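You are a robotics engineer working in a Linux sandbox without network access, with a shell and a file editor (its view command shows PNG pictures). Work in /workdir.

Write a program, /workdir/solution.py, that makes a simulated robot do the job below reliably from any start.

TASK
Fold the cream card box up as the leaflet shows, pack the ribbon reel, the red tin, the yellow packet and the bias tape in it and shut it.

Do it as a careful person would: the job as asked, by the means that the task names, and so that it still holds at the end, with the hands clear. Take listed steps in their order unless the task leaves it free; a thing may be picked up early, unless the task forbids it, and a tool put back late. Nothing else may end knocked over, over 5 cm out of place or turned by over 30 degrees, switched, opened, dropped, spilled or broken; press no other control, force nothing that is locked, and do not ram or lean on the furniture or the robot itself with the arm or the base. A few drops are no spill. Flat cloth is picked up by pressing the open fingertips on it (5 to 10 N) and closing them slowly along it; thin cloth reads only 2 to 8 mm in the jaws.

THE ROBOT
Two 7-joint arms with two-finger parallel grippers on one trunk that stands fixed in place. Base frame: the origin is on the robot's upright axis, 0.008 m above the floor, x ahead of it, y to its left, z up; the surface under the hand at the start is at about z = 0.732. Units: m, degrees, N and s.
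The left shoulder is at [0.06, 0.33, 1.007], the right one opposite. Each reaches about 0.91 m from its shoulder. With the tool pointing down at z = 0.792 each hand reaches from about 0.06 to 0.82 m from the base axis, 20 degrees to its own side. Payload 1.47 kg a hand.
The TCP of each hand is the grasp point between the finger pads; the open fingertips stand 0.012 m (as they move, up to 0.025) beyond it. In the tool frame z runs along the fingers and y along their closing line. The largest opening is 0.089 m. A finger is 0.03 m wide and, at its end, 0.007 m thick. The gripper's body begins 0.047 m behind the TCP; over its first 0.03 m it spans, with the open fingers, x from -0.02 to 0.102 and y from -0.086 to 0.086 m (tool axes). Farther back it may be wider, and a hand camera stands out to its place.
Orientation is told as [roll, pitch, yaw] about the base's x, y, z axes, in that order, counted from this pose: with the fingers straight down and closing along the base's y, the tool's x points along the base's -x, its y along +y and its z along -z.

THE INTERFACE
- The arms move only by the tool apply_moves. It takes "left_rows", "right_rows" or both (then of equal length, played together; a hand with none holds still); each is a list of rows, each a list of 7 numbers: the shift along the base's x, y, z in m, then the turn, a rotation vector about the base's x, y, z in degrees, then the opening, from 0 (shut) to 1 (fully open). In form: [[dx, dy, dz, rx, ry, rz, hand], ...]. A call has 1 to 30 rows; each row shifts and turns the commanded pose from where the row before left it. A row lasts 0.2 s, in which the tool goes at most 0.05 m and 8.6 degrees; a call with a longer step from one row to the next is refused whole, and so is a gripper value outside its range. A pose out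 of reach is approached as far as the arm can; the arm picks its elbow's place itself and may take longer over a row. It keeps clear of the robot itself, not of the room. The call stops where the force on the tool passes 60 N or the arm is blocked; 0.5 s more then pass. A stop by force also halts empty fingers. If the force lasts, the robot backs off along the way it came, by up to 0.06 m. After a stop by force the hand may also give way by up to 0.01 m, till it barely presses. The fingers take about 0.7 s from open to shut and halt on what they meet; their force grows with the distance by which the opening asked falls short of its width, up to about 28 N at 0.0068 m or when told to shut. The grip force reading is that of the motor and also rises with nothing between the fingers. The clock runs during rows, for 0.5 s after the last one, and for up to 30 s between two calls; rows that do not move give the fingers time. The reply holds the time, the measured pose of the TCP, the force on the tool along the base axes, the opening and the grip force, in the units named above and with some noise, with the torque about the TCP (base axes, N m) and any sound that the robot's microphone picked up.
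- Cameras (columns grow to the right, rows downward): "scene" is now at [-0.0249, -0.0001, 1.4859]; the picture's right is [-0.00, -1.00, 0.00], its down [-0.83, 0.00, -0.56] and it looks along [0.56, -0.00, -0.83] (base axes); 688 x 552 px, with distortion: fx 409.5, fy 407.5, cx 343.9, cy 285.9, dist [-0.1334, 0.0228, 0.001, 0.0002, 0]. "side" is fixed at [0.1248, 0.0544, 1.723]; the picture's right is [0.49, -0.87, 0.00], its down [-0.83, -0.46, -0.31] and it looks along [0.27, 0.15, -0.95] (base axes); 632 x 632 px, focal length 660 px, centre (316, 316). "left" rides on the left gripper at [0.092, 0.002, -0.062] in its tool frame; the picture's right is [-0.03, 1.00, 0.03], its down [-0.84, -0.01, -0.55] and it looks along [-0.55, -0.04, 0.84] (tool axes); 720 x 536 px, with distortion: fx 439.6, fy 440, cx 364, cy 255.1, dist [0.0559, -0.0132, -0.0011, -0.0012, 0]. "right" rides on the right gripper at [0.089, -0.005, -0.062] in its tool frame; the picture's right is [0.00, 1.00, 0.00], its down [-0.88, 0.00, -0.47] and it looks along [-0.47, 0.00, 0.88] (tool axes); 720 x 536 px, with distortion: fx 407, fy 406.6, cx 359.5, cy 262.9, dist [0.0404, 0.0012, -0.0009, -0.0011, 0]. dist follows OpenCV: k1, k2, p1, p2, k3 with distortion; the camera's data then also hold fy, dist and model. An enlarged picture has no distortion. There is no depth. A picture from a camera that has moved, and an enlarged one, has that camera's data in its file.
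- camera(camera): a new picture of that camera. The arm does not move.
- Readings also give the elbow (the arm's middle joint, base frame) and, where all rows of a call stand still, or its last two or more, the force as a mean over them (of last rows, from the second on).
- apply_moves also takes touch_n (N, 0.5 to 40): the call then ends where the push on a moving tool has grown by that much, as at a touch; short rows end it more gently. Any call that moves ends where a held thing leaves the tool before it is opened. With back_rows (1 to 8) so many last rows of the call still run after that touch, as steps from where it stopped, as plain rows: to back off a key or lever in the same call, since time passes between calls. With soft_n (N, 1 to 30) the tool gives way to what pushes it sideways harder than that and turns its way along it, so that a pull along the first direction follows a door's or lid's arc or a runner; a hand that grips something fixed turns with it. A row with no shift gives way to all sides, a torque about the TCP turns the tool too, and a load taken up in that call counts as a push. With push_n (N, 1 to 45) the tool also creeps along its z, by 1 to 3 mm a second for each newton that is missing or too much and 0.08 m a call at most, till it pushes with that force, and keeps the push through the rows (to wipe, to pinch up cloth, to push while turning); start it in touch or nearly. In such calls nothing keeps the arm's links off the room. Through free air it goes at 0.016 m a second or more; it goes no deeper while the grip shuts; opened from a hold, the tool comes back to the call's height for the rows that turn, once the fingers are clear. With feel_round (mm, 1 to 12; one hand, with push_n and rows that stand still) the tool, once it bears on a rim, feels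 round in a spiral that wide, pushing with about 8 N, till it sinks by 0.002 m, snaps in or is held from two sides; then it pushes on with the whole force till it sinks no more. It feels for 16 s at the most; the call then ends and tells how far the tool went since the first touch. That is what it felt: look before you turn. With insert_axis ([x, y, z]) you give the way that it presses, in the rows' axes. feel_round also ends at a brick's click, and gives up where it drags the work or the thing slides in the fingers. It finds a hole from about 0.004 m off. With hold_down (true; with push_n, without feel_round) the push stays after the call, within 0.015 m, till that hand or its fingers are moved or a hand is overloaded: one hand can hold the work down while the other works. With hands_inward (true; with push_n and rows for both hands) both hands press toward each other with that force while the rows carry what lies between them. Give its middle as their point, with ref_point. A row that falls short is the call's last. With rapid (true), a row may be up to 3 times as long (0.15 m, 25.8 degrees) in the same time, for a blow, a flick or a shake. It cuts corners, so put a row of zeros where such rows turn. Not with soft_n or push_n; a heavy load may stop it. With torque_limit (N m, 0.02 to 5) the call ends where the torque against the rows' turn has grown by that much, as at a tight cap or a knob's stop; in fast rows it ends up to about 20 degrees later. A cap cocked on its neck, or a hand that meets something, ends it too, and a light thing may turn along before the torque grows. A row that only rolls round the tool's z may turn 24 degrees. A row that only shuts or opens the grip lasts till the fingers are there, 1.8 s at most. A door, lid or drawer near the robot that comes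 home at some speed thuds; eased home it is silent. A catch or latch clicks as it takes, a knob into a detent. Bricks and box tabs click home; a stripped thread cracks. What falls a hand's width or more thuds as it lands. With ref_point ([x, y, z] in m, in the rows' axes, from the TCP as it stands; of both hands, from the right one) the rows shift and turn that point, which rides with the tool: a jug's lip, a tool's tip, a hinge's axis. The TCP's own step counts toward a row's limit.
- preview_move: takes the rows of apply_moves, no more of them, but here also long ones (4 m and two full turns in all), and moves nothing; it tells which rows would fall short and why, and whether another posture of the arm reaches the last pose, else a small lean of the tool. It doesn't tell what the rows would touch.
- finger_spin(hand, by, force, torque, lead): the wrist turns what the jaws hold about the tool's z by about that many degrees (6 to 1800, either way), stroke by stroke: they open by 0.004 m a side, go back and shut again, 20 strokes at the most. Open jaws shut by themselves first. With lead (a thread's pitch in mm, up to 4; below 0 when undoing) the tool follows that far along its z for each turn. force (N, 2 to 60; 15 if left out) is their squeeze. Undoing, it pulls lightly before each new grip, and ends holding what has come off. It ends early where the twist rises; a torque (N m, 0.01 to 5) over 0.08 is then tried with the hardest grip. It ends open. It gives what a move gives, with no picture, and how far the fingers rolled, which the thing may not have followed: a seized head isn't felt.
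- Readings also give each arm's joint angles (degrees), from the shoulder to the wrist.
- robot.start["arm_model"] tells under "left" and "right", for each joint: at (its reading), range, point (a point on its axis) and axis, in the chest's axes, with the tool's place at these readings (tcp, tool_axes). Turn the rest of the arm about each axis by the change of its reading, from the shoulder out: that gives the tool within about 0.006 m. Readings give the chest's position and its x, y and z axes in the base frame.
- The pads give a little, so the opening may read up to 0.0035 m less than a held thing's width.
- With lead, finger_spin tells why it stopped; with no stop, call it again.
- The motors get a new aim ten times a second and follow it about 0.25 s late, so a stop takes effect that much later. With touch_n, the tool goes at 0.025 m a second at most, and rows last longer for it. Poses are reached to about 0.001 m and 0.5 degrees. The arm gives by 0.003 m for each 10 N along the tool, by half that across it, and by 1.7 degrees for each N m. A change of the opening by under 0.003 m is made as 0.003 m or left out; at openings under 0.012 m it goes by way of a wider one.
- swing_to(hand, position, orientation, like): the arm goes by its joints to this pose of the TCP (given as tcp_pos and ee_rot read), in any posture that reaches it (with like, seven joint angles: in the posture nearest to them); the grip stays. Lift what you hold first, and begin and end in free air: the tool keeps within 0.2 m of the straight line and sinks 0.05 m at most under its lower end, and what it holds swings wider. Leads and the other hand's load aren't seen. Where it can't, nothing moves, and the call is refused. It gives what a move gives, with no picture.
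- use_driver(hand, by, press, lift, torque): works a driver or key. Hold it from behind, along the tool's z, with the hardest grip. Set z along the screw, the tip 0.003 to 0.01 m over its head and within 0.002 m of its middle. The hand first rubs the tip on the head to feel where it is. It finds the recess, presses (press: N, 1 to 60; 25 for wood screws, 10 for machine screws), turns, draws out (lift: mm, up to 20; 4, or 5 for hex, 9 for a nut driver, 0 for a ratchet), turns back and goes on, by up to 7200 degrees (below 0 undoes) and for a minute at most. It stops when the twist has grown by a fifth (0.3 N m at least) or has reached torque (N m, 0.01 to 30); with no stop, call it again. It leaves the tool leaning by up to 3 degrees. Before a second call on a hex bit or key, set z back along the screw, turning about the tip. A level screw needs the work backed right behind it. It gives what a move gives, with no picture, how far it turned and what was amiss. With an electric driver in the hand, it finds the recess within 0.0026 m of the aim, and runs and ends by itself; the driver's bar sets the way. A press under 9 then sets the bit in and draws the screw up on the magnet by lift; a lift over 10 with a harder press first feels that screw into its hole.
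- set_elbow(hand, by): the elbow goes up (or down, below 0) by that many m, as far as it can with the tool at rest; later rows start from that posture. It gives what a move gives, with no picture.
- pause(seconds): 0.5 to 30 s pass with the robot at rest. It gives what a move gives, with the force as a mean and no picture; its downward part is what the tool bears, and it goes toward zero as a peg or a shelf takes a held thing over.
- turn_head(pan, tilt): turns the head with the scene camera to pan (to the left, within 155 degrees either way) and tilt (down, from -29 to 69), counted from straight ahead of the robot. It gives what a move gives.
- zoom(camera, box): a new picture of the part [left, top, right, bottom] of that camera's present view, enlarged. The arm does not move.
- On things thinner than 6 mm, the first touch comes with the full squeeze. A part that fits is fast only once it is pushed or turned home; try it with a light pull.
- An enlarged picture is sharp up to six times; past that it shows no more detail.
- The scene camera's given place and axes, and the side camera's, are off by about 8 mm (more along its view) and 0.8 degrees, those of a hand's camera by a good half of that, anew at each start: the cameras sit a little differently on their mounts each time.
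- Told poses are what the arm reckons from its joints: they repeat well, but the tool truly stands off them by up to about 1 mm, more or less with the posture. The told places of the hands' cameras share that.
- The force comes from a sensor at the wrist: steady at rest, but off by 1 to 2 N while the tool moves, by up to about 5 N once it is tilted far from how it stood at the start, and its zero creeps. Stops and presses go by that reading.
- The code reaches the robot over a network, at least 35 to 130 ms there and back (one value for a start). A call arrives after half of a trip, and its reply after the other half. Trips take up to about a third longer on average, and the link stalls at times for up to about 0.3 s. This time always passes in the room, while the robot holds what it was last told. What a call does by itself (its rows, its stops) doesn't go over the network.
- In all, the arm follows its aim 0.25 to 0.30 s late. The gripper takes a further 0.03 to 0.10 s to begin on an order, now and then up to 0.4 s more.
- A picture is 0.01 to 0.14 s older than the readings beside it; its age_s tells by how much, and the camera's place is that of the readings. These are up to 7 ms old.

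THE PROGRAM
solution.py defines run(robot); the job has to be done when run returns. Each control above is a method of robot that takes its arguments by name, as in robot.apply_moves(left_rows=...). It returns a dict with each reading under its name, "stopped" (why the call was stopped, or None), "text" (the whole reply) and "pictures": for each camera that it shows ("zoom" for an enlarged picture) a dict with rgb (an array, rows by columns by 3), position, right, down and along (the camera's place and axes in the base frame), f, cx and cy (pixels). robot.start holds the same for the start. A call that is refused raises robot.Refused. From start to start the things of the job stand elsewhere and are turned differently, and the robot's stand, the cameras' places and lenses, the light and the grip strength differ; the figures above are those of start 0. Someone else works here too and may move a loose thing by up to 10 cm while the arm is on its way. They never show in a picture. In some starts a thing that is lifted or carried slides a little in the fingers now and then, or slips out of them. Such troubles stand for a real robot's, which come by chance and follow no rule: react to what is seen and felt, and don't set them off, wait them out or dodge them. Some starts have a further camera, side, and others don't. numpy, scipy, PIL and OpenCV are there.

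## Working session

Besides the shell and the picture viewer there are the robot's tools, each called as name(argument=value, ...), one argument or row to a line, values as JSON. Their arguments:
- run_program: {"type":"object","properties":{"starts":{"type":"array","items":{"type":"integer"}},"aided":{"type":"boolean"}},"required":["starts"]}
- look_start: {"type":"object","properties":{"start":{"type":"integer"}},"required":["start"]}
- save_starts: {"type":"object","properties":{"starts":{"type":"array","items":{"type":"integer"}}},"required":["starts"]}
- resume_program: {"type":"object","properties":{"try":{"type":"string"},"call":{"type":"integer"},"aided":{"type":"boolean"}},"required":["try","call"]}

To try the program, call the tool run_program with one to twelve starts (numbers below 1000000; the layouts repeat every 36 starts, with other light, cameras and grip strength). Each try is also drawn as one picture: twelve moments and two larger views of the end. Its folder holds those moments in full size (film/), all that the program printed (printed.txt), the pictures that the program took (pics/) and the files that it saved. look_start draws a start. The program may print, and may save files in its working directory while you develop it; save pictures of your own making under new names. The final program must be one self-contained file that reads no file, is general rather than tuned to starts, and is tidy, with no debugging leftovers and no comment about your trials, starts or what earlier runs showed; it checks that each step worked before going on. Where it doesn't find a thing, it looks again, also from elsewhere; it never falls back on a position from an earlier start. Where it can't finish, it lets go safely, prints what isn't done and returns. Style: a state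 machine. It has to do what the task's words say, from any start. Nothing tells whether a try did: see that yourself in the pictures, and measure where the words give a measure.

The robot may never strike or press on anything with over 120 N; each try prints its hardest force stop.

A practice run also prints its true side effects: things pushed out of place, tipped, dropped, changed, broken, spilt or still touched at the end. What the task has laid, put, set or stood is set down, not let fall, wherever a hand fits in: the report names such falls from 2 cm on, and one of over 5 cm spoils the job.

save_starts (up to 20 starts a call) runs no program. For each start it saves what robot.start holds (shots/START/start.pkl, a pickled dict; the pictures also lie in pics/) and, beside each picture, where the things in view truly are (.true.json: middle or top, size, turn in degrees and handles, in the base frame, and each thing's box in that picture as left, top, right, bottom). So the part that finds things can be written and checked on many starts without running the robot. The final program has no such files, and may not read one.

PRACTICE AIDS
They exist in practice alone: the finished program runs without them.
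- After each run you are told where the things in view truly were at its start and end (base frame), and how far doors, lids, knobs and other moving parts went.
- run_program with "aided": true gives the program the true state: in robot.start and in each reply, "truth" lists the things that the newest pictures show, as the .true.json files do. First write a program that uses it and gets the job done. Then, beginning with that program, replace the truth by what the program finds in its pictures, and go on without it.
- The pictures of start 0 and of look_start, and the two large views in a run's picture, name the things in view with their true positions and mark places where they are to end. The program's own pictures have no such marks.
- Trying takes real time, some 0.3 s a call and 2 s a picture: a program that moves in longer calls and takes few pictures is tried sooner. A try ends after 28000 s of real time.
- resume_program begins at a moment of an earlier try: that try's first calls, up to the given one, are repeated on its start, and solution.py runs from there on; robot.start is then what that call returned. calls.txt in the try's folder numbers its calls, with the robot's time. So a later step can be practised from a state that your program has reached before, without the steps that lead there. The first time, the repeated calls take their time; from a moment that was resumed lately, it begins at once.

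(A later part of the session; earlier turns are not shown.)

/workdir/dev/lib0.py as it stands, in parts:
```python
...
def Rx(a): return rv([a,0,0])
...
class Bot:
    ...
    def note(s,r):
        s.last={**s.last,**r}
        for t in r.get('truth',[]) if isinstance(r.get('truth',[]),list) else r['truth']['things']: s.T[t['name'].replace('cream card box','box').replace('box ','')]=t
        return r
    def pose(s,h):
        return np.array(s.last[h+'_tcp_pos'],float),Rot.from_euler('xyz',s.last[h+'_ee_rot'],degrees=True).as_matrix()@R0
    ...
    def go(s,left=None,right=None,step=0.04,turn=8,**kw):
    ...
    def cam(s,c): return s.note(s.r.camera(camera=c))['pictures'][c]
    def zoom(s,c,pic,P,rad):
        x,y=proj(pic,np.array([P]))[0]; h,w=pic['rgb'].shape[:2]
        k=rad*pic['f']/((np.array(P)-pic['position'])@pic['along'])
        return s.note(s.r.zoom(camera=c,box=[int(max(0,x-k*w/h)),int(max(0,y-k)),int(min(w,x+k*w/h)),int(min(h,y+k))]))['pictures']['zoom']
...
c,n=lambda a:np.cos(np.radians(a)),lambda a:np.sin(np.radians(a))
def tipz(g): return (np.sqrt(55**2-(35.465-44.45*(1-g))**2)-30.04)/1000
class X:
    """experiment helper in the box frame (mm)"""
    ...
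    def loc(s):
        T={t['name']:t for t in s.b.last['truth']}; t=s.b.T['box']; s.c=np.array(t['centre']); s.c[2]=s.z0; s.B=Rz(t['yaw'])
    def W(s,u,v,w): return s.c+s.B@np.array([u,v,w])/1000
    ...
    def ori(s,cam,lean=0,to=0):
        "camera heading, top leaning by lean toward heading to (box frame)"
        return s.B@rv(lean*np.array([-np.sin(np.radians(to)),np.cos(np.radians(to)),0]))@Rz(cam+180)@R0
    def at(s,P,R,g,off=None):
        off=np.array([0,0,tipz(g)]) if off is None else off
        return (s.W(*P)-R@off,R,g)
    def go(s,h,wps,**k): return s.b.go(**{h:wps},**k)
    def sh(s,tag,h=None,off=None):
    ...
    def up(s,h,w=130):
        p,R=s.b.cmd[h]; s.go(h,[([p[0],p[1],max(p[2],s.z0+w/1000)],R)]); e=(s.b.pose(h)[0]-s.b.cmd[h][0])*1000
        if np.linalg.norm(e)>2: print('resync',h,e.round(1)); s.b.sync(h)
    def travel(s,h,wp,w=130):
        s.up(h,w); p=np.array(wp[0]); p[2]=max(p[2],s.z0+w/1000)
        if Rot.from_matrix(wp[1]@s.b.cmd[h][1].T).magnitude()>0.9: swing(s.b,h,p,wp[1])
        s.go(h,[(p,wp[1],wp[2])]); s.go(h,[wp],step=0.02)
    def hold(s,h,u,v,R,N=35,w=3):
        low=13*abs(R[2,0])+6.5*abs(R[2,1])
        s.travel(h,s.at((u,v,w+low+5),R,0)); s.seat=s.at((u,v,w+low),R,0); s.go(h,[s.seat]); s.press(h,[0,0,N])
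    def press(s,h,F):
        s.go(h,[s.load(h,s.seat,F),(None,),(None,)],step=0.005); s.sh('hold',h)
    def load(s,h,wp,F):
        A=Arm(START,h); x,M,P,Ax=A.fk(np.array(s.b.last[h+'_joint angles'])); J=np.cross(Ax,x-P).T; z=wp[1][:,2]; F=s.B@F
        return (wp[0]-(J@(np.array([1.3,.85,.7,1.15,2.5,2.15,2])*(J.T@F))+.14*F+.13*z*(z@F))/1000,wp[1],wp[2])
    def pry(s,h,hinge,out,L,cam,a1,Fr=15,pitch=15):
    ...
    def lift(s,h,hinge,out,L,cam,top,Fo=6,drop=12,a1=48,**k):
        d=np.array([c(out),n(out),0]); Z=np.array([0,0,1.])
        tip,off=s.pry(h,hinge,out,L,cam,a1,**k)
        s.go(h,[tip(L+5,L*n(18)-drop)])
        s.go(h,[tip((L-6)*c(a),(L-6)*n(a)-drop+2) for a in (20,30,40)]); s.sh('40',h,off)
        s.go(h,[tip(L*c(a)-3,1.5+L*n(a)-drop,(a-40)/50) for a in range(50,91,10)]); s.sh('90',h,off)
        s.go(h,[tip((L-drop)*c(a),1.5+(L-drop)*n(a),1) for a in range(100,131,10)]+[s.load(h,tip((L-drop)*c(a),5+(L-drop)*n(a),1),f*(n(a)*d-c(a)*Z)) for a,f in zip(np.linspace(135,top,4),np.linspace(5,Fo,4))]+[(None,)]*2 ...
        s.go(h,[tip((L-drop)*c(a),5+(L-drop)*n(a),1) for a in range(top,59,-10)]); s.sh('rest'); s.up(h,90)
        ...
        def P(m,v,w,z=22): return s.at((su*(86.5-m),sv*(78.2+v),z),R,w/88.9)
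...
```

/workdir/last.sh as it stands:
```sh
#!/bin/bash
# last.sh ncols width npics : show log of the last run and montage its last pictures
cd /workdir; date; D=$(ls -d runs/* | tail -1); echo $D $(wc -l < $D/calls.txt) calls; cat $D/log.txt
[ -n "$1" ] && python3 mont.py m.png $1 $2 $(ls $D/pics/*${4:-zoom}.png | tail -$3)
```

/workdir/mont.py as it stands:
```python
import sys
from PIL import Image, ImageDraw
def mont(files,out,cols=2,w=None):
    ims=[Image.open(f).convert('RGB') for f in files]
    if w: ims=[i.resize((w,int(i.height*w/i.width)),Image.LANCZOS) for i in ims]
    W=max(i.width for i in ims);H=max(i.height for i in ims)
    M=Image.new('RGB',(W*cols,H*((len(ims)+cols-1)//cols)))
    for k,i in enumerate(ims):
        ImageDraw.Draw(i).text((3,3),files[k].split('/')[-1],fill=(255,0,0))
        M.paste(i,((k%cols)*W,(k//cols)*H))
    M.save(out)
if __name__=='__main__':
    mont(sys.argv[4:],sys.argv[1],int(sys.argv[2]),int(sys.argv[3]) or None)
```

View /workdir/runs/032_start58/film.png

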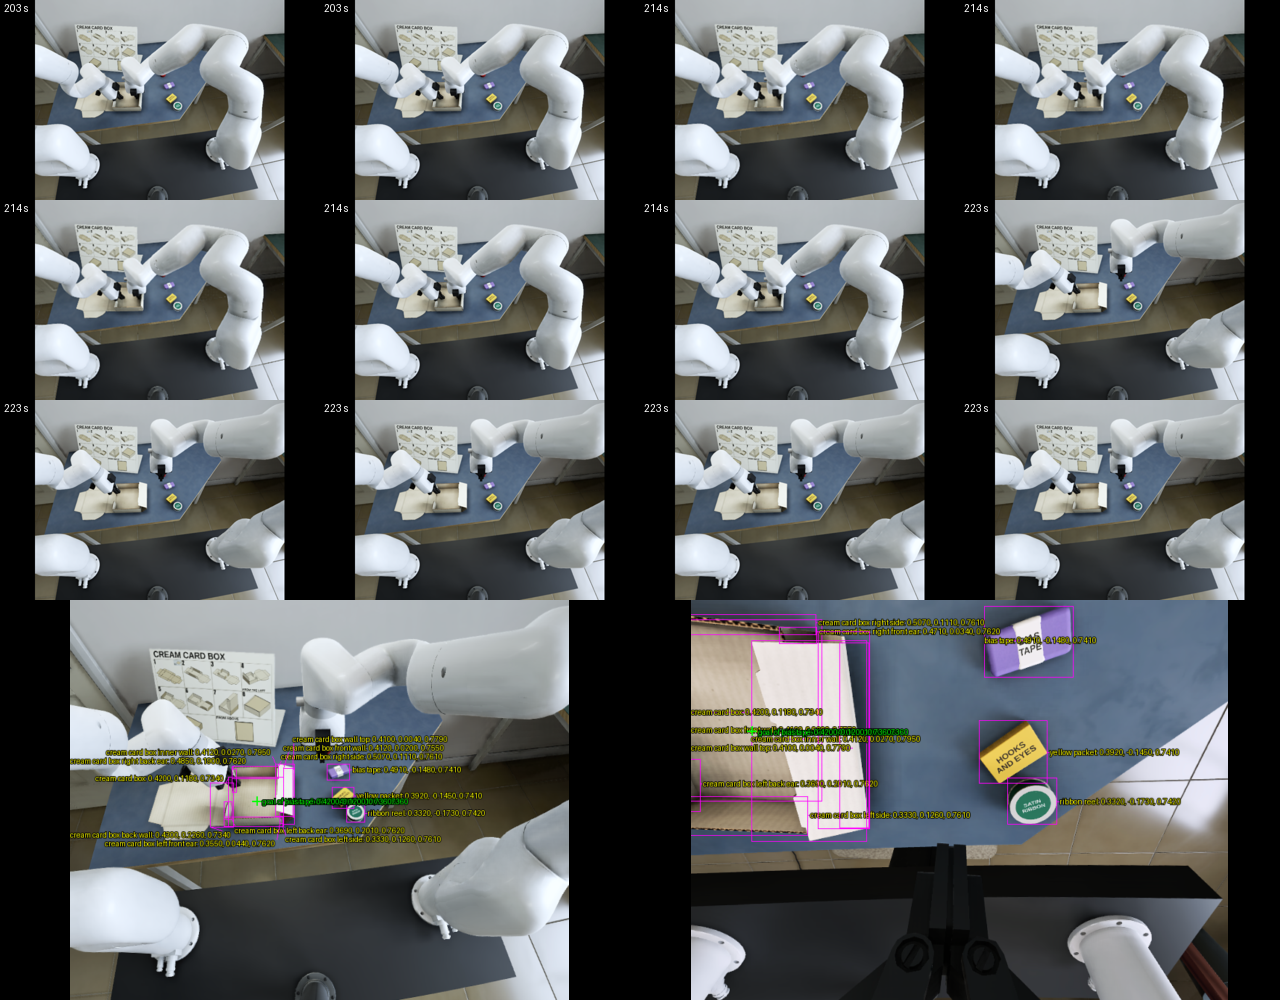

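```bash
cd /workdir && sed -n 78,97p runs/030_start58/calls.txt | tr '\n' ';'; cat dev/clear.py
```

```text
78 168.7 s swing_to;79 169.7 s apply_moves;80 171.5 s apply_moves;81 174.3 s apply_moves;82 177.7 s apply_moves;83 178.8 s apply_moves;84 179.6 s apply_moves;85 181.2 s apply_moves;86 183.8 s apply_moves;87 185.2 s apply_moves;88 186.2 s apply_moves;89 187.0 s apply_moves;90 188.7 s apply_moves;91 190.1 s apply_moves;92 194.5 s apply_moves;93 194.6 s camera;94 194.7 s zoom;95 196.1 s apply_moves;96 197.5 s apply_moves;97 198.9 s apply_moves;import sys; sys.path.insert(0,'/workdir/dev')
from lib0 import *
from scipy.spatial import cKDTree
def boxpts(x0,x1,y0,y1,z0,z1,d=5):
    g=[np.linspace(a,b,int(abs(b-a)/d)+2) for a,b in((x0,x1),(y0,y1),(z0,z1))]
    P=np.stack(np.meshgrid(*g,indexing='ij'),-1); m=np.ones(P.shape[:3],bool); m[1:-1,1:-1,1:-1]=0; return P[m]
def hand(g):
    t=tipz(g)*1000; w=44.5*g; P=[]
    for s in(1,-1):
        P+=[boxpts(-15,15,s*w,s*(w+6.5),t-8,t),boxpts(-15,15,s*w,s*(w+14),t-50,t-8),boxpts(-20,20,s*w,s*(50+36*g),t-90,t-55)]
    P+=[boxpts(-37,37,-50,50,-150,-62),boxpts(-58,0,-25,25,-120,-80),boxpts(30,110,-23,23,-110,-55)]
    a,z=np.meshgrid(np.radians(np.arange(0,360,8)),np.arange(-290,-150,6)); P.append(np.c_[48*np.cos(a).ravel(),48*np.sin(a).ravel(),z.ravel()])
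    return np.vstack(P)
def ori(cam,lean=0,to=0): return rv(lean*np.array([-n(to),c(to),0]))@Rz(cam+180)@R0
def put(P,R,g,off=None):
    off=np.array([0,0,tipz(g)*1000]) if off is None else off
    return (hand(g)-off)@R.T+P
def gap(A,B): return cKDTree(A).query(B)[0].min()
if __name__=='__main__':
    for vl,ll in ((0,0),(20,0),(40,0),(40,15)):
      L=[put([86.5+r,vl,w],ori(90,ll,90),1,np.array([0,44.5,12])) for r,w in((53,0),(40,30),(21,37),(0,41),(-33,26))]
      for u,v,cam,lean,to in((-60,0,-90,20,-90),(-60,0,180,20,180),(-60,0,-135,20,-135),(-60,0,180,40,-90),(-60,0,-45,40,-135),(-60,-40,180,40,-90),(-60,-60,-90,20,-90),(-60,0,90,55,-90)):
        H=put([u,v,6],ori(cam,lean,to),0); print(vl,ll,(u,v,cam,lean,to),[round(gap(l,H)) for l in L],'low',np.sort(H[np.linalg.norm(H-[u,v,6],axis=1)>50,2])[0].round())
```

```bash
cd /workdir && cat > dev/e17.py <<'E'
def roll(x,h='right'):
    b=x.b
    R=x.ori(-90); C=lambda v,w:x.at((0,v,w),R,0)
    def look():
        pic=b.cam('scene'); b.zoom('scene',pic,x.W(0,-40,30),0.12)
    x.travel(h,C(-205,45)); x.go(h,[C(-98-97*c(a),1.5+97*n(a)) for a in range(40,91,10)],step=0.01); x.sh('wall',h)
    x.go(h,[C(-98+44*n(p),56+44*c(p)) for p in range(15,61,15)],step=0.01); x.sh('60',h)
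    x.go(h,[C(-40,70),C(-22,68),(None,)],step=0.006); x.sh('80',h)
    x.go(h,[C(-26.5,67),(None,),(None,)]); x.sh('back',h)
    for p in range(110,171,20):
        x.go(h,[C(-77.5+15+36*n(q),61-(q-90)/20+36*c(q)) for q in (p-20,p-10,p)]+[(None,)]); x.sh('roll%d'%p,h)
    x.go(h,[C(-50,9)],step=0.005); x.sh('low',h)
    for v in (-54,-58,-62,-66,-70,-74):
        r=x.go(h,[C(v,9),(None,),(None,)]); x.sh('push',h)
        if 'click' in r['text']: break
    look()
    x.go(h,[C(-35,15),C(-35,130)],step=0.01); x.sh('away',h); look()
def run(robot):
    x=X(robot,0.7325); b=x.b; b.cam('side'); roll(x)
E
cat dev/lib0.py dev/e17.py > solution.py
```

```text
(no output)
```

resume_program(
  try="030_start58",
  call=88,
  aided=true,
)

```text
start 58: the program ran to its end; ended at 221 s after 25 calls; force stops 0; side effects: notions box is still touched; picture: runs/033_start58/film.png
truly, at the start (base frame, m): cream card box middle [0.445, 0.124, 0.734], turned -7.0 degrees; ribbon reel middle [0.332, -0.173, 0.742], turned -69.0 degrees; cream card box inside top [0.445, 0.126, 0.736], turned -7.0 degrees; red tin middle [0.593, -0.119, 0.741], turned 35.0 degrees; yellow packet middle [0.392, -0.145, 0.741], turned -53.0 degrees; bias tape middle [0.491, -0.148, 0.741], turned -74.0 degrees; cream card box back wall middle [0.457, 0.231, 0.734], turned to -0.0 degrees (shut 90.0, open 0.0); cream card box left side middle [0.332, 0.137, 0.734], turned to -0.0 degrees (shut 90.0, open 0.0); cream card box right side middle [0.557, 0.111, 0.734], turned to -0.0 degrees (shut 90.0, open 0.0); cream card box front wall middle [0.432, 0.016, 0.734], turned to -0.0 degrees (shut 90.0, open 0.0); cream card box left back ear middle [0.345, 0.244, 0.734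], turned to 0.0 degrees (shut 90.0, open 0.0); cream card box right back ear middle [0.569, 0.218, 0.734], turned to 0.0 degrees (shut 90.0, open 0.0); cream card box wall top middle [0.429, -0.013, 0.734], turned to -0.0 degrees (shut 90.0, open 0.0); cream card box left front ear middle [0.32, 0.03, 0.734], turned to -0.0 degrees (shut 90.0, open 0.0); cream card box right front ear middle [0.545, 0.004, 0.734], turned to -0.0 degrees (shut 90.0, open 0.0); cream card box inner wall middle [0.426, -0.043, 0.734], turned to -0.0 degrees (shut 90.0, open 0.0)
truly, at the end (base frame, m): cream card box middle [0.428, 0.113, 0.734], turned -7.0 degrees; ribbon reel middle [0.332, -0.173, 0.742], turned -69.0 degrees; cream card box inside top [0.428, 0.115, 0.736], turned -7.0 degrees; red tin middle [0.593, -0.119, 0.741], turned 35.0 degrees; yellow packet middle [0.392, -0.145, 0.741], turned -53.0 degrees; bias tape middle [0.491, -0.148, 0.741], turned -74.0 degrees; cream card box left back ear middle [0.379, 0.197, 0.761], turned to 91.2 degrees (shut 90.0, open 0.0); cream card box back wall middle [0.44, 0.22, 0.734], turned to 0.0 degrees (shut 90.0, open 0.0); cream card box right back ear middle [0.494, 0.183, 0.761], turned to 91.4 degrees (shut 90.0, open 0.0); cream card box left side middle [0.341, 0.123, 0.761], turned to 88.4 degrees (shut 90.0, open 0.0); cream card box right side middle [0.515, 0.103, 0.761], turned to 88.4 degrees (shut 90.0, open 0.0); cream card box wall top middle [0.419, 0.035, 0.788], turned to 70.1 degrees (shut 90.0, open 0.0); cream card box inner wall middle [0.419, 0.039, 0.763], turned to 108.6 degrees (shut 90.0, open 0.0); cream card box front wall middle [0.418, 0.032, 0.761], turned to 89.8 degrees (shut 90.0, open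 0.0); cream card box left front ear middle [0.361, 0.042, 0.761], turned to 89.6 degrees (shut 90.0, open 0.0); cream card box right front ear middle [0.476, 0.028, 0.761], turned to 89.6 degrees (shut 90.0, open 0.0)
truly, parts that move: cream card box back wall turns from 90 (shut) to 0 (open) degrees: -0 at the start, -0 to -0 on the way, 0 at the end; cream card box left side turns from 90 (shut) to 0 (open) degrees: -0 at the start, -0 to 146.1 on the way, 88.4 at the end; cream card box right side turns from 90 (shut) to 0 (open) degrees: -0 at the start, -0 to 147.3 on the way, 88.4 at the end; cream card box front wall turns from 90 (shut) to 0 (open) degrees: -0 at the start, -0 to 91.7 on the way, 89.8 at the end; cream card box left back ear turns from 90 (shut) to 0 (open) degrees: 0 at the start, -27.6 to 171.6 on the way, 91.2 at the end; cream card box right back ear turns from 90 (shut) to 0 (open) degrees: 0 at the start, -29.4 to 172 on the way, 91.4 at the end; cream card box wall top turns from 90 (shut) to 0 (open) degrees: -0 at the start, -0 to 78.8 on the way, 70.1 at the end; cream card box left front ear turns from 90 (shut) to 0 (open) degrees: -0 at the start, -27.6 to 171.9 on the way, 89.6 at the end
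```

```bash
cd /workdir && ./last.sh 2 700 2
```

```text
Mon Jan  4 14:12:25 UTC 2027
runs/033_start58 113 calls
wall [ 0.2 -98.8 98.6] F[ 0.3 -1.2 -0.4] Sr=83 Sl=84 EFr=92 EFl=91 EBr=91 EBl=91 F=75 T=18 I=16 box [ 0. -1. 1.] -6 0
60 [ -0.1 -59.5 78.9] F[-1.3 -2.4 2.2] EFr=99 EFl=99 F=91 T=36 I=25
80 [ 0.1 -22.5 68.7] F[ 0.8 -1.2 1.8] EFr=104 EFl=104 T=55 I=23
back [ -0.4 -26.5 68.3] F[0.3 0.6 1.9] EFr=94 EFl=93 F=88 T=59 I=24
roll110 [ -0.4 -26.6 50.4] F[-0.5 1.3 3.8] Sr=87 Sl=87 EFr=91 EFl=91 F=86 T=73 I=33
roll130 [ -0.9 -31.9 38.8] F[0.5 4.3 1.8] Sr=88 Sl=88 EFr=89 EFl=89 T=76 I=48
roll150 [ -1.5 -41.5 27.9] F[ 0.4 4.2 -0.2] F=88 T=76 I=71 box [ 0. -2. 1.] -6 0
roll170 [ -1.9 -53.9 21.6] F[ 0.5 5.3 -2.1] F=89 T=78 I=90 box [-1. -2. 1.] -6 0
low [ -0.5 -50.4 8.9] F[-0.3 1.4 0.7] I=89
push [ -0.5 -52.5 9.1] F[ 0. 4.4 -0.8] T=76 I=94
push [ -0.6 -55.5 9.4] F[ 0. 5.4 -0.5] T=72 I=100 box [-1. -3. 1.] -6 0
push [ -0.6 -59.6 9.4] F[ 0.1 6.1 -0.2] F=90 T=70 I=107
push [ -0.7 -62.6 9.5] F[ 0.6 7.2 -0.6] I=110 box [-1. -4. 1.] -6 0
push [ -1.4 -64.5 9.5] F[ 0.2 10.8 -0.8] T=70 box [-1. -6. 1.] -7 0
push [ -2. -66.8 9.5] F[ 0.1 13.3 -0.6] box [-1. -8. 1.] -7 0
away [ 0. -35.1 129.8] F[ 0.4 0.1 -0.8] I=109 box [-1. -7. 1.] -7 0
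```

```bash
cd /workdir
cat > dev/e18.py <<'E'
def run(robot):
    x=X(robot,0.7325); b=x.b; b.cam('side'); h='right'; x.loc()
    R=x.ori(-90); C=lambda v,w:x.at((0,v,w),R,0)
    x.travel(h,C(-78,65))
    for f in (3,6,10,15,20,25,30):
        r=x.go(h,[x.load(h,C(-78,57),[0,0,f]),(None,),(None,)]); x.sh('press',h); print([k for k in r if 'sound' in k or 'hear' in k])
    x.go(h,[C(-78,130)],step=0.01); x.sh('away',h)
    b.note(robot.pause(seconds=10)); b.cam('scene'); x.sh('later')
    x.travel(h,x.at((0,-130,110),x.ori(-90),1)); b.cam('right')
    pic=b.cam('scene'); b.zoom('scene',pic,x.W(0,-40,30),0.12)
    print(r['text'][:1500])
E
cat dev/lib0.py dev/e18.py > solution.py
```

```text
(no output)
```

resume_program(
  try="033_start58",
  call=113,
  aided=true,
)

```text
start 58: the program ran to its end; ended at 248 s after 20 calls; force stops 0; side effects: notions box is still touched; picture: runs/034_start58/film.png
truly, at the start (base frame, m): cream card box middle [0.445, 0.124, 0.734], turned -7.0 degrees; ribbon reel middle [0.332, -0.173, 0.742], turned -69.0 degrees; cream card box inside top [0.445, 0.126, 0.736], turned -7.0 degrees; red tin middle [0.593, -0.119, 0.741], turned 35.0 degrees; yellow packet middle [0.392, -0.145, 0.741], turned -53.0 degrees; bias tape middle [0.491, -0.148, 0.741], turned -74.0 degrees; cream card box back wall middle [0.457, 0.231, 0.734], turned to -0.0 degrees (shut 90.0, open 0.0); cream card box left side middle [0.332, 0.137, 0.734], turned to -0.0 degrees (shut 90.0, open 0.0); cream card box right side middle [0.557, 0.111, 0.734], turned to -0.0 degrees (shut 90.0, open 0.0); cream card box front wall middle [0.432, 0.016, 0.734], turned to -0.0 degrees (shut 90.0, open 0.0); cream card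 box left back ear middle [0.345, 0.244, 0.734], turned to 0.0 degrees (shut 90.0, open 0.0); cream card box right back ear middle [0.569, 0.218, 0.734], turned to 0.0 degrees (shut 90.0, open 0.0); cream card box wall top middle [0.429, -0.013, 0.734], turned to -0.0 degrees (shut 90.0, open 0.0); cream card box left front ear middle [0.32, 0.03, 0.734], turned to -0.0 degrees (shut 90.0, open 0.0); cream card box right front ear middle [0.545, 0.004, 0.734], turned to -0.0 degrees (shut 90.0, open 0.0); cream card box inner wall middle [0.426, -0.043, 0.734], turned to -0.0 degrees (shut 90.0, open 0.0)
truly, at the end (base frame, m): cream card box middle [0.428, 0.115, 0.734], turned -7.0 degrees; ribbon reel middle [0.332, -0.173, 0.742], turned -69.0 degrees; cream card box inside top [0.428, 0.116, 0.736], turned -7.0 degrees; red tin middle [0.593, -0.119, 0.741], turned 35.0 degrees; yellow packet middle [0.392, -0.145, 0.741], turned -53.0 degrees; bias tape middle [0.491, -0.148, 0.741], turned -74.0 degrees; cream card box left back ear middle [0.38, 0.198, 0.761], turned to 91.2 degrees (shut 90.0, open 0.0); cream card box back wall middle [0.441, 0.222, 0.734], turned to 0.0 degrees (shut 90.0, open 0.0); cream card box right back ear middle [0.494, 0.185, 0.761], turned to 91.4 degrees (shut 90.0, open 0.0); cream card box wall top middle [0.419, 0.037, 0.787], turned to 85.9 degrees (shut 90.0, open 0.0); cream card box left side middle [0.342, 0.125, 0.761], turned to 89.1 degrees (shut 90.0, open 0.0); cream card box right side middle [0.514, 0.105, 0.761], turned to 89.1 degrees (shut 90.0, open 0.0); cream card box front wall middle [0.419, 0.033, 0.761], turned to 89.5 degrees (shut 90.0, open 0.0); cream card box inner wall middle [0.42, 0.04, 0.761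], turned to 93.3 degrees (shut 90.0, open 0.0); cream card box left front ear middle [0.362, 0.043, 0.761], turned to 89.6 degrees (shut 90.0, open 0.0); cream card box right front ear middle [0.476, 0.03, 0.761], turned to 89.6 degrees (shut 90.0, open 0.0)
truly, parts that move: cream card box back wall turns from 90 (shut) to 0 (open) degrees: -0 at the start, -0 to -0 on the way, 0 at the end; cream card box left side turns from 90 (shut) to 0 (open) degrees: -0 at the start, -0 to 89.1 on the way, 89.1 at the end; cream card box right side turns from 90 (shut) to 0 (open) degrees: -0 at the start, -0 to 89.1 on the way, 89.1 at the end; cream card box front wall turns from 90 (shut) to 0 (open) degrees: -0 at the start, -0 to 91.7 on the way, 89.5 at the end; cream card box left back ear turns from 90 (shut) to 0 (open) degrees: 0 at the start, 0 to 91.2 on the way, 91.2 at the end; cream card box right back ear turns from 90 (shut) to 0 (open) degrees: 0 at the start, 0 to 91.4 on the way, 91.4 at the end; cream card box wall top turns from 90 (shut) to 0 (open) degrees: -0 at the start, -0 to 85.9 on the way, 85.9 at the end; cream card box left front ear turns from 90 (shut) to 0 (open) degrees: -0 at the start, -0 to 104.3 on the way, 89.6 at the end
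```

```bash
cd /workdir && ./last.sh 1 800 1 | cut -c1-250 | head -40
```

```text
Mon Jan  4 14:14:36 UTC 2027
runs/034_start58 133 calls
press [ -0.4 -78.9 57.8] F[-0.2 -1. 3.6] Sr=88 Sl=88 EFr=90 EFl=90 EBr=91 EBl=91 F=90 T=73 I=106 box [0. 0. 1.] -7 0
[]
press [ -0.3 -78.6 57.3] F[-1. -0.5 6.7] T=77 I=102
[]
  TEXT heard: click, click
press [ -0.3 -78.4 56.9] F[-1.1 -0.2 10. ] T=80 I=99
['heard']
press [ -0.3 -78.2 56.8] F[-0.6 -0.4 13. ] box [-0. 1. 1.] -7 0
[]
press [ 0.1 -78.1 56.5] F[-0.5 0.4 18. ]
[]
press [ 0.2 -77.8 56.1] F[-0.2 0.6 22. ] F=90 T=83 I=96
[]
press [ -0. -77.5 56. ] F[-0.1 -0.1 26.6] T=86 I=94
[]
away [ 0.5 -77.5 131. ] F[ 0. -0.4 -0.6] F=90
later
time_s: 232.2
left_tcp_pos: [0.4327, 0.1662, 0.7627]
left_ee_rot: [1.6, -20.0, -96.8]
left_force: [0.2, -5.3, 35.1]
left_mean force: [0.19, -5.23, 35.09]
left_torque: [0.11, -0.03, 0.0]
left_width: 0.0
left_grasp_force: 22.2
left_joint angles: [-0.6, 12.2, 19.5, 144.2, 40.4, 23.9, 64.6]
left_elbow: [0.17, 0.3141, 1.283]
right_tcp_pos: [0.418, 0.0356, 0.8127]
right_ee_rot: [-1.1, -1.3, 83.2]
right_force: [-0.1, -0.1, 26.6]
right_mean force: [-0.14, -0.22, 26.77]
right_torque: [0.09, 0.0, 0.04]
right_width: 0.0
right_grasp_force: 21.4
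right_joint angles: [42.2, 19.5, 3.5, 119.9, -2.0, 39.0, 143.8]
right_elbow: [0.167, -0.229, 1.2659]
right joints allow a turn about the tool's z of: [70.0, -360.0]
chest position: [-0.0008, -0.0003, 1.0069]
```

```bash
cd /workdir
cat > dev/e19.py <<'E'
def run(robot):
    x=X(robot,0.7325); b=x.b; b.cam('side'); x.loc()
    def look():
        pic=b.cam('scene'); b.zoom('scene',pic,x.W(0,150,30),0.2)
    p,R=b.pose('left'); b.cmd['left']=(p+np.array([-11.1,5,-17.6])/1000,R)
    x.go('left',[(p+[0,0,.002],R)],step=0.005); x.up('left'); x.sh('free','left')
    x.travel('left',x.at((0,260,130),x.ori(90),1)); x.loc()
    x.hold('right',0,168,x.ori(-90,25,-90),N=42); b.cam('side')
    for su in (1,-1):
        x.press('right',[-6*su,0,42]); x.loc(); x.lift('left',(su*82.2,238),90-90*su,45,90,162,Fo=10)
    look()
    x.press('right',[0,0,0]); x.travel('left',x.at((0,300,130),x.ori(90),1)); x.up('right',20); x.loc()
    R=x.ori(-90,25,-90); x.seat=x.at((0,146,8.5),R,0); x.go('right',[x.at((0,146,15),R,0),x.seat]); x.press('right',[0,-6,42]); b.cam('side')
    h='left'; L=45; drop=12
    tip,off=x.pry(h,(0,287.7),90,L,0,48,pitch=0)
    x.go(h,[tip(L+5,L*n(18)-drop)])
    x.go(h,[tip((L-6)*c(a),(L-6)*n(a)-drop+2) for a in (20,30,40)]); x.sh('40',h,off)
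    x.go(h,[tip(L*c(a)-3,1.5+L*n(a)-drop) for a in range(50,91,10)]); x.sh('90',h,off)
    x.go(h,[tip(40,35)]); x.sh('off'); x.up(h,90)
    R=x.ori(90); C=lambda a,r=36:x.at((0,287.7+15+r*c(a),3+r*n(a)),R,0)
    x.travel(h,C(35,50),90); x.go(h,[C(a) for a in range(50,171,10)]+[(None,)]); b.note(robot.pause(seconds=8)); x.sh('over',h)
    x.go(h,[C(a) for a in range(170,59,-10)]); x.sh('rest'); x.up(h); look()
    x.press('right',[0,0,0]); x.up('right'); x.sh('free')
E
cat dev/lib0.py dev/e19.py > solution.py
```

```text
(no output)
```

resume_program(
  try="034_start58",
  call=133,
  aided=true,
)

```text
start 58: the program ran to its end; ended at 387 s after 74 calls; force stops 0; side effects: none; picture: runs/035_start58/film.png
truly, at the start (base frame, m): cream card box middle [0.445, 0.124, 0.734], turned -7.0 degrees; ribbon reel middle [0.332, -0.173, 0.742], turned -69.0 degrees; cream card box inside top [0.445, 0.126, 0.736], turned -7.0 degrees; red tin middle [0.593, -0.119, 0.741], turned 35.0 degrees; yellow packet middle [0.392, -0.145, 0.741], turned -53.0 degrees; bias tape middle [0.491, -0.148, 0.741], turned -74.0 degrees; cream card box back wall middle [0.457, 0.231, 0.734], turned to -0.0 degrees (shut 90.0, open 0.0); cream card box left side middle [0.332, 0.137, 0.734], turned to -0.0 degrees (shut 90.0, open 0.0); cream card box right side middle [0.557, 0.111, 0.734], turned to -0.0 degrees (shut 90.0, open 0.0); cream card box front wall middle [0.432, 0.016, 0.734], turned to -0.0 degrees (shut 90.0, open 0.0); cream card box left back ear middle [0.345, 0.244, 0.734], turned to 0.0 degrees (shut 90.0, open 0.0); cream card box right back ear middle [0.569, 0.218, 0.734], turned to 0.0 degrees (shut 90.0, open 0.0);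 cream card box wall top middle [0.429, -0.013, 0.734], turned to -0.0 degrees (shut 90.0, open 0.0); cream card box left front ear middle [0.32, 0.03, 0.734], turned to -0.0 degrees (shut 90.0, open 0.0); cream card box right front ear middle [0.545, 0.004, 0.734], turned to -0.0 degrees (shut 90.0, open 0.0); cream card box inner wall middle [0.426, -0.043, 0.734], turned to -0.0 degrees (shut 90.0, open 0.0)
truly, at the end (base frame, m): cream card box middle [0.423, 0.088, 0.734], turned -4.0 degrees; ribbon reel middle [0.332, -0.173, 0.742], turned -69.0 degrees; cream card box inside top [0.423, 0.09, 0.736], turned -4.0 degrees; red tin middle [0.593, -0.119, 0.741], turned 35.0 degrees; yellow packet middle [0.392, -0.145, 0.741], turned -53.0 degrees; bias tape middle [0.491, -0.148, 0.741], turned -74.0 degrees; cream card box lid flap middle [0.445, 0.397, 0.734], turned to 0.3 degrees (shut 90.0, open 0.0); cream card box back wall middle [0.431, 0.196, 0.734], turned to -0.0 degrees (shut 90.0, open 0.0); cream card box lid middle [0.438, 0.299, 0.734], turned to 0.0 degrees (shut 90.0, open 0.0); cream card box right back ear middle [0.486, 0.162, 0.761], turned to 91.3 degrees (shut 90.0, open 0.0); cream card box left back ear middle [0.371, 0.17, 0.761], turned to 91.1 degrees (shut 90.0, open 0.0); cream card box right lid wing middle [0.54, 0.295, 0.734], turned to 0.8 degrees (shut 90.0, open 0.0); cream card box left lid wing middle [0.336, 0.31, 0.734], turned to 1.0 degrees (shut 90.0, open 0.0); cream card box right side middle [0.51, 0.082, 0.761], turned to 89.0 degrees (shut 90.0, open 0.0); cream card box left side middle [0.336, 0.094, 0.761], turned to 89.0 degrees (shut 90.0, open 0.0); cream card box wall top middle [0.418, 0.01, 0.787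], turned to 85.9 degrees (shut 90.0, open 0.0)
truly, parts that move: cream card box back wall turns from 90 (shut) to 0 (open) degrees: -0 at the start, -0 to -0 on the way, -0 at the end; cream card box left side turns from 90 (shut) to 0 (open) degrees: -0 at the start, -0 to 89.1 on the way, 89 at the end; cream card box right side turns from 90 (shut) to 0 (open) degrees: -0 at the start, -0 to 89.1 on the way, 89 at the end; cream card box front wall turns from 90 (shut) to 0 (open) degrees: -0 at the start, -0 to 90.5 on the way, 89.5 at the end; cream card box left back ear turns from 90 (shut) to 0 (open) degrees: 0 at the start, 0 to 91.2 on the way, 91.1 at the end; cream card box right back ear turns from 90 (shut) to 0 (open) degrees: 0 at the start, 0 to 91.4 on the way, 91.3 at the end; cream card box wall top turns from 90 (shut) to 0 (open) degrees: -0 at the start, -0 to 85.9 on the way, 85.9 at the end; cream card box left front ear turns from 90 (shut) to 0 (open) degrees: -0 at the start, -0 to 90.1 on the way, 89.6 at the end
```

```bash
cd /workdir && ./last.sh 2 700 2 | cut -c1-250 | head -60
```

```text
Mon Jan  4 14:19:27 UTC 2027
runs/035_start58 207 calls
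free [ -0.6 42.8 107. ] F[-0. -0.5 0. ] Sr=89 Sl=89 EFr=90 EFl=90 EBr=91 EBl=91 F=90 T=86 I=93 box [ 0. -1. 1.] -7 0
  TEXT stopped in row 11 (right hand): the arm was blocked; the commanded pose is now the measured one
hold [ 0.9 167.6 9.9] F[-0. -0.7 0.7] box [0. 0. 1.] -7 0
  TEXT stopped in row 11 (right hand): the arm was blocked; the commanded pose is now the measured one
hold [ 1.5 167.8 9.8] F[ 0.1 -1.1 2.1] box [1. 0. 1.] -7 0
resync left [ 1.3 -2.4 -0.3]
in [122.6 239.8 0.1] F[ 5.6 -0.3 7.3] box [-1. 1. 1.] -6 0
lifted [ 98.4 238.8 21.4] F[ 0.2 -0.5 0.4] Wr=1 box [-2. -2. 1.] -4 0
off [133. 239.5 15.3] F[ 0.2 -0.6 0.5]
40 [112.9 238.5 14.5] F[ 0.2 -0.6 0.6]
90 [ 79.6 239. 35. ] F[ 0.3 -0.7 0.5]
over [ 46.8 237.6 9.6] F[ 0.2 -0.6 0.5]
rest
  TEXT stopped in row 12 (right hand): the arm was blocked; the commanded pose is now the measured one
hold [ 0.1 168. 10. ] F[-0.6 -0.2 2.5] box [-3. -3. 1.] -4 0
in [-117.5 240.4 2.7] F[-2.2 0. -0.5] Wl=2 box [2. 0. 1.] -6 0
lifted [-98.3 239.4 29.3] F[-0.2 -0.6 0.5] Wl=1 box [1. 0. 1.] -6 0
off [-133. 238.8 15.8] F[ 0.1 -0.8 0.4]
40 [-110.9 238.6 15.7] F[-0.2 -0.8 0.3]
90 [-79.1 238.9 34.8] F[-0.2 -0.7 0.5]
over [-50.8 237.7 12.2] F[-0.3 -0.7 0.3]
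rest
hold [ 12.1 171.9 9.1] F[ 0.6 -0.2 3.3]
  TEXT stopped in row 10 (right hand): the arm was blocked; the commanded pose is now the measured one
hold [ 0.7 148.1 9.6] F[-0. 0.1 2.2] box [-3. -9. 1.] -5 0
in [ -0.5 326.1 0.5] F[-0.8 2.2 5.6]
lifted [ -3.2 308.3 23.6] F[0.2 5. 0. ] L=5 Fl=8 box [ 0. -21. 1.] -4 0
off [ 0.4 338.4 14.6] F[-0.2 -0.9 0.3] L=0 Fl=0 box [ -1. -20. 1.] -4 0
40 [ -0.5 317.3 15.1] F[-0.1 -0.8 0.5]
90 [ -0.3 284. 35. ] F[-0.2 -0.8 0.4]
off
over [ 0. 267.1 9.5] F[-0.3 -0.8 0.3]
rest
hold [ 1.1 147. 9.2] F[-0.2 1.1 3.3] box [ -1. -21. 1.] -4 0
free box [ -2. -23. 1.] -4 0
```

```bash
cd /workdir && cat runs/0{2,3}*/stiff.txt | python3 -c "
import sys,numpy as np
L=[eval(l) for l in sys.stdin]
L.sort(key=lambda l:-np.linalg.norm(l[4]))
for l in L[:6]: print(l[0],l[1],l[2],np.round(np.array(l[4])*1000,1))
"
cat > dev/e19.py <<'E'
def run(robot):
    x=X(robot,0.7325); b=x.b; b.cam('side'); x.loc()
    def look():
        pic=b.cam('scene'); b.zoom('scene',pic,x.W(0,150,30),0.2)
    p,R=b.pose('left'); b.cmd['left']=(p+np.array([-11.1,5,-17.6])/1000,R)
    x.go('left',[(p+[0,0,.002],R)],step=0.005); x.up('left'); x.sh('free','left')
    x.travel('left',x.at((0,200,130),x.ori(90),1)); x.loc()
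    h='right'; R=x.ori(0); P=lambda v,z,w:x.at((0,v,z),R,w/88.9)
    x.travel(h,P(-78,35,40)); x.go(h,[P(-78,35,8)]*4); print(b.last['right_width'],b.last['right_grasp_force'])
    x.go(h,[P(-178,35,8)],step=0.015); x.sh('slid',h); x.go(h,[P(-178,35,40)]*3+[P(-178,130,40)]); b.cam('side'); x.sh('free'); x.loc()
    x.hold('right',0,168,x.ori(-90,25,-90),N=38); b.cam('side')
    for su in (1,-1):
        x.press('right',[-6*su,0,38]); x.loc(); x.lift('left',(su*82.2,238),90-90*su,45,90,162,Fo=10)
    look()
    x.press('right',[0,0,0]); x.travel('left',x.at((0,300,130),x.ori(90),1)); x.up('right',20); x.loc()
    R=x.ori(-90,25,-90); x.seat=x.at((0,146,8.5),R,0); x.go('right',[x.at((0,146,15),R,0),x.seat]); x.press('right',[0,-6,38]); b.cam('side')
    h='left'; L=45; drop=12
    tip,off=x.pry(h,(0,287.7),90,L,0,48,pitch=0)
    x.go(h,[tip(L+5,L*n(18)-drop)])
    x.go(h,[tip((L-6)*c(a),(L-6)*n(a)-drop+2) for a in (20,30,40)]); x.sh('40',h,off)
    x.go(h,[tip(L*c(a)-3,1.5+L*n(a)-drop) for a in range(50,91,10)]); x.sh('90',h,off)
    x.go(h,[tip(40,35)]); x.sh('off'); x.up(h,90)
    R=x.ori(90); C=lambda a,r=36:x.at((0,287.7+15+r*c(a),3+r*n(a)),R,0)
    x.travel(h,C(35,50),90); x.go(h,[C(a) for a in range(50,171,10)]+[(None,)]); b.note(robot.pause(seconds=8)); x.sh('over',h)
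    x.go(h,[C(a) for a in range(170,59,-10)]); x.sh('rest'); x.up(h); look()
    x.press('right',[0,0,0]); x.up('right'); x.sh('free')
E
cat dev/lib0.py dev/e19.py > solution.py
```

```text
right [31.6, 29.3, 17.3, 123.4, 46.0, 8.3, 97.3] [4.1, -2.4, 40.7] [14.6  5.1 29.9]
right [31.8, 29.3, 17.0, 123.5, 45.1, 8.5, 98.5] [2.9, -3.9, 41.5] [14.2  5.2 29.5]
right [31.5, 29.3, 17.5, 123.5, 45.9, 8.1, 97.6] [4.0, -1.9, 40.0] [13.9  5.3 29.5]
right [31.5, 29.3, 17.5, 123.5, 45.8, 8.1, 97.6] [3.4, -1.6, 40.1] [13.9  5.3 29.5]
right [31.7, 29.4, 16.8, 123.0, 45.3, 9.3, 97.7] [-0.5, -1.9, 39.2] [10.7  6.6 28.8]
right [31.6, 29.4, 16.8, 123.0, 44.6, 9.5, 98.6] [-0.6, -1.9, 38.9] [10.8  6.7 28.2]
```

resume_program(
  try="034_start58",
  call=133,
  aided=true,
)

```text
start 58: the program ran to its end; ended at 397 s after 83 calls; force stops 0; side effects: none; picture: runs/036_start58/film.png
truly, at the start (base frame, m): cream card box middle [0.445, 0.124, 0.734], turned -7.0 degrees; ribbon reel middle [0.332, -0.173, 0.742], turned -69.0 degrees; cream card box inside top [0.445, 0.126, 0.736], turned -7.0 degrees; red tin middle [0.593, -0.119, 0.741], turned 35.0 degrees; yellow packet middle [0.392, -0.145, 0.741], turned -53.0 degrees; bias tape middle [0.491, -0.148, 0.741], turned -74.0 degrees; cream card box back wall middle [0.457, 0.231, 0.734], turned to -0.0 degrees (shut 90.0, open 0.0); cream card box left side middle [0.332, 0.137, 0.734], turned to -0.0 degrees (shut 90.0, open 0.0); cream card box right side middle [0.557, 0.111, 0.734], turned to -0.0 degrees (shut 90.0, open 0.0); cream card box front wall middle [0.432, 0.016, 0.734], turned to -0.0 degrees (shut 90.0, open 0.0); cream card box left back ear middle [0.345, 0.244, 0.734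], turned to 0.0 degrees (shut 90.0, open 0.0); cream card box right back ear middle [0.569, 0.218, 0.734], turned to 0.0 degrees (shut 90.0, open 0.0); cream card box wall top middle [0.429, -0.013, 0.734], turned to -0.0 degrees (shut 90.0, open 0.0); cream card box left front ear middle [0.32, 0.03, 0.734], turned to -0.0 degrees (shut 90.0, open 0.0); cream card box right front ear middle [0.545, 0.004, 0.734], turned to -0.0 degrees (shut 90.0, open 0.0); cream card box inner wall middle [0.426, -0.043, 0.734], turned to -0.0 degrees (shut 90.0, open 0.0)
truly, at the end (base frame, m): cream card box middle [0.415, 0.008, 0.734], turned -8.0 degrees; ribbon reel middle [0.332, -0.173, 0.742], turned -69.0 degrees; cream card box inside top [0.415, 0.01, 0.736], turned -8.0 degrees; red tin middle [0.593, -0.119, 0.741], turned 35.0 degrees; yellow packet middle [0.392, -0.145, 0.741], turned -53.0 degrees; bias tape middle [0.491, -0.148, 0.741], turned -74.0 degrees; cream card box lid flap middle [0.453, 0.289, 0.756], turned to 100.2 degrees (shut 90.0, open 0.0); cream card box back wall middle [0.429, 0.115, 0.734], turned to -0.0 degrees (shut 90.0, open 0.0); cream card box right back ear middle [0.482, 0.077, 0.761], turned to 91.3 degrees (shut 90.0, open 0.0); cream card box left back ear middle [0.368, 0.093, 0.761], turned to 91.1 degrees (shut 90.0, open 0.0); cream card box lid middle [0.443, 0.217, 0.734], turned to 0.0 degrees (shut 90.0, open 0.0); cream card box right lid wing middle [0.521, 0.21, 0.754], turned to 100.8 degrees (shut 90.0, open 0.0); cream card box left lid wing middle [0.365, 0.231, 0.754], turned to 97.2 degrees (shut 90.0, open 0.0); cream card box right side middle [0.501, -0.004, 0.761], turned to 89.0 degrees (shut 90.0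, open 0.0); cream card box left side middle [0.328, 0.02, 0.761], turned to 89.0 degrees (shut 90.0, open 0.0); cream card box wall top middle [0.404, -0.07, 0.787], turned to 84.4 degrees (shut 90.0, open 0.0)
truly, parts that move: cream card box back wall turns from 90 (shut) to 0 (open) degrees: -0 at the start, -0.1 to 0.1 on the way, -0 at the end; cream card box left side turns from 90 (shut) to 0 (open) degrees: -0 at the start, -0 to 89.1 on the way, 89 at the end; cream card box right side turns from 90 (shut) to 0 (open) degrees: -0 at the start, -0 to 89.1 on the way, 89 at the end; cream card box front wall turns from 90 (shut) to 0 (open) degrees: -0 at the start, -0 to 89.6 on the way, 89.5 at the end; cream card box left back ear turns from 90 (shut) to 0 (open) degrees: 0 at the start, 0 to 91.2 on the way, 91.1 at the end; cream card box right back ear turns from 90 (shut) to 0 (open) degrees: 0 at the start, 0 to 91.4 on the way, 91.3 at the end; cream card box wall top turns from 90 (shut) to 0 (open) degrees: -0 at the start, -0 to 85.9 on the way, 84.4 at the end; cream card box left front ear turns from 90 (shut) to 0 (open) degrees: -0 at the start, -0 to 89.6 on the way, 89.6 at the end
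```

```bash
cd /workdir && ./last.sh 2 700 2 | cut -c1-250 | head -60
```

```text
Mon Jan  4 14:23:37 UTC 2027
runs/036_start58 216 calls
free [ -0.7 42.6 106.9] F[-0.1 -0.4 -0.2] Sr=89 Sl=89 EFl=90 EBr=91 EBl=91 F=90 T=86 I=93 box [ 0. -2. 1.] -7 0
0.0096 4.9
slid [ 0.2 -178.9 34.6] F[ 0.1 0. -0.3] I=95 box [ 1. -101. 1.] -7 0
free T=84
hold [ 0.1 167.9 8.9] F[-0.1 -1.8 38.8] box [0. 0. 1.] -7 0
hold [ 0.1 167.9 8.8] F[-5.5 -2.3 38.8]
resync left [ 1. -2.  0.]
in [125.1 239.8 0.3] F[12.4 1.3 3.6] box [1. 1. 1.] -7 0
lifted [109.9 241.2 31.3] F[12.4 2.1 6.2] Wr=44 box [2. 1. 1.] -6 0
off [132.9 238.3 14.9] F[ 0.6 -0.7 0.8] Wr=18
40 [114. 238.4 16.3] F[ 4.7 -0.9 -0.1] Wr=38
90 [ 80. 237.9 34.6] F[ 3.9 -2.4 -0.8] Wr=89 box [3. 1. 1.] -5 0
over [ 48.8 237.2 12. ] F[ 2.8 -1.1 3.4] Wr=169
rest Wr=101
hold [ -1.9 168.9 9. ] F[ 3.2 -1.4 39.6]
in [-123.5 238.8 0.5] F[-10.8 1.3 1.3] box [0. 0. 1.] -6 0
lifted [-109.2 239.5 29.9] F[-11.3 1.8 4.7] Wl=42 box [-1. -0. 1.] -7 0
off [-132.5 238.1 14.6] F[-0.1 -0.7 0.5] Wl=16
40 [-115.4 238.3 13.4] F[-6.4 -0.3 1. ] Wl=30
90 [-80.9 237.2 33.7] F[-3.9 -3.2 1.2] Wl=85 box [-2. -0. 1.] -7 0
over [-49.7 237.3 13.5] F[-0.5 -3.5 4.3] Wl=163
rest Wl=97
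hold [ 2.7 166.7 9. ] F[-0.8 -0.7 3.3] box [-2. -1. 1.] -7 0
hold [ -0.9 146.8 9. ] F[-0.9 -6.9 39.2] box [ 0. -4. 1.] -7 0
in [ -0.4 327.1 0.4] F[-0.5 3.7 4.3]
lifted [ -0.6 315.1 30.4] F[ 0.9 12.3 7.7] Fl=42
off [ -0.1 338.9 15.8] F[-0. -0.8 0.5] Fl=16
40 [ -0.3 320.1 15.4] F[-0.9 3.8 0.5] Fl=33
90 [ 0.1 286.1 36.1] F[0. 2.2 2.1] Fl=86
off Fl=41
over [ 0.8 267.4 9.9] F[ 0.3 -1.4 2.5] Fl=168 box [-2. -2. 1.] -8 0
rest Fl=100
hold [ -0.8 146.4 9.2] F[-0.7 -0.4 3.2] box [-2. -4. 1.] -8 0
free box [-2. -5. 1.] -8 0
```

```bash
cd /workdir
cat > dev/e20.py <<'E'
def close(x,robot):
    b=x.b
    def look():
        pic=b.cam('scene'); b.zoom('scene',pic,x.W(0,30,60),0.17)
    x.hold('right',0,-89,x.ori(-90),N=22,w=56); b.cam('side')
    h='left'
    def lid(B,L,s,t): return (81.6+52.9*c(B)+s*c(B+L)-t*n(B+L),1.5+52.9*n(B)+s*n(B+L)+t*c(B+L))
    def G(B,L,w,t=18): return x.at((-81,*lid(B,L,100,t)),x.B@Rx(B+L-20)@x.B.T@x.ori(90,7,0),w/88.9)
    x.travel(h,G(0,0,30)); x.go(h,[G(0,0,0)]*4); x.sh('grip %g'%b.last['left_width'],h)
    x.go(h,[G(a,min(12,a),0) for a in range(3,46,6)]+[(None,)]*10); x.sh('raised',h)
    x.go(h,[G(a,a-20 if a<32 else 12,0) for a in (38,32,26,20)]+[G(20,0,30)]*3+[G(20,0,30,80)]); x.sh('let go',h)
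    R=x.ori(90,20,90); off=np.array([-.015,0,tipz(0)])
    x.go(h,[x.at((0,320,170),R,0,off),x.at((0,300,35),R,0,off)]); x.sh('behind',h,off)
    E=lambda v,z,l:x.at((0,v,z),x.ori(90,l,90),0,off)
    x.go(h,[E(81.6+206*c(a)-12,1.5+206*n(a)-33,20) for a in range(20,71,5)]); x.sh('70',h,off)
    x.go(h,[E(81.6+172*c(a),1.5+172*n(a),20) for a in range(75,96,5)]); x.sh('95',h,off); look()
    x.go(h,[E(20,172,0)],step=0.01); x.sh('over',h,off)
    x.go(h,[E(-32,172,0)],step=0.01); x.sh('over',h,off)
    x.press('right',[0,0,0]); x.go('right',[x.at((0,-89,65),x.ori(-90),0),x.at((0,-200,100),x.ori(-90),0)]); x.sh('alone',h,off); look()
    for a in (50,60,70,80,90):
        x.go(h,[E(81.6-154*n(q)-13+min(4,(q-40)/5),56+154*c(q),0) for q in (a-6,a-3,a)]+[(None,)]); x.sh('down%d'%a,h,off)
    for f in (5,15): x.go(h,[x.load(h,E(-81,56,0),[0,0,f]),(None,),(None,)]); x.sh('press',h,off)
    b.note(robot.pause(seconds=8))
    x.up(h,200); x.sh('free'); look(); b.note(robot.pause(seconds=10)); look(); x.sh('later')
def run(robot):
    x=X(robot,0.7325); x.b.cam('side'); x.loc(); close(x,robot)
E
cat dev/lib0.py dev/e20.py > solution.py
```

```text
(no output)
```

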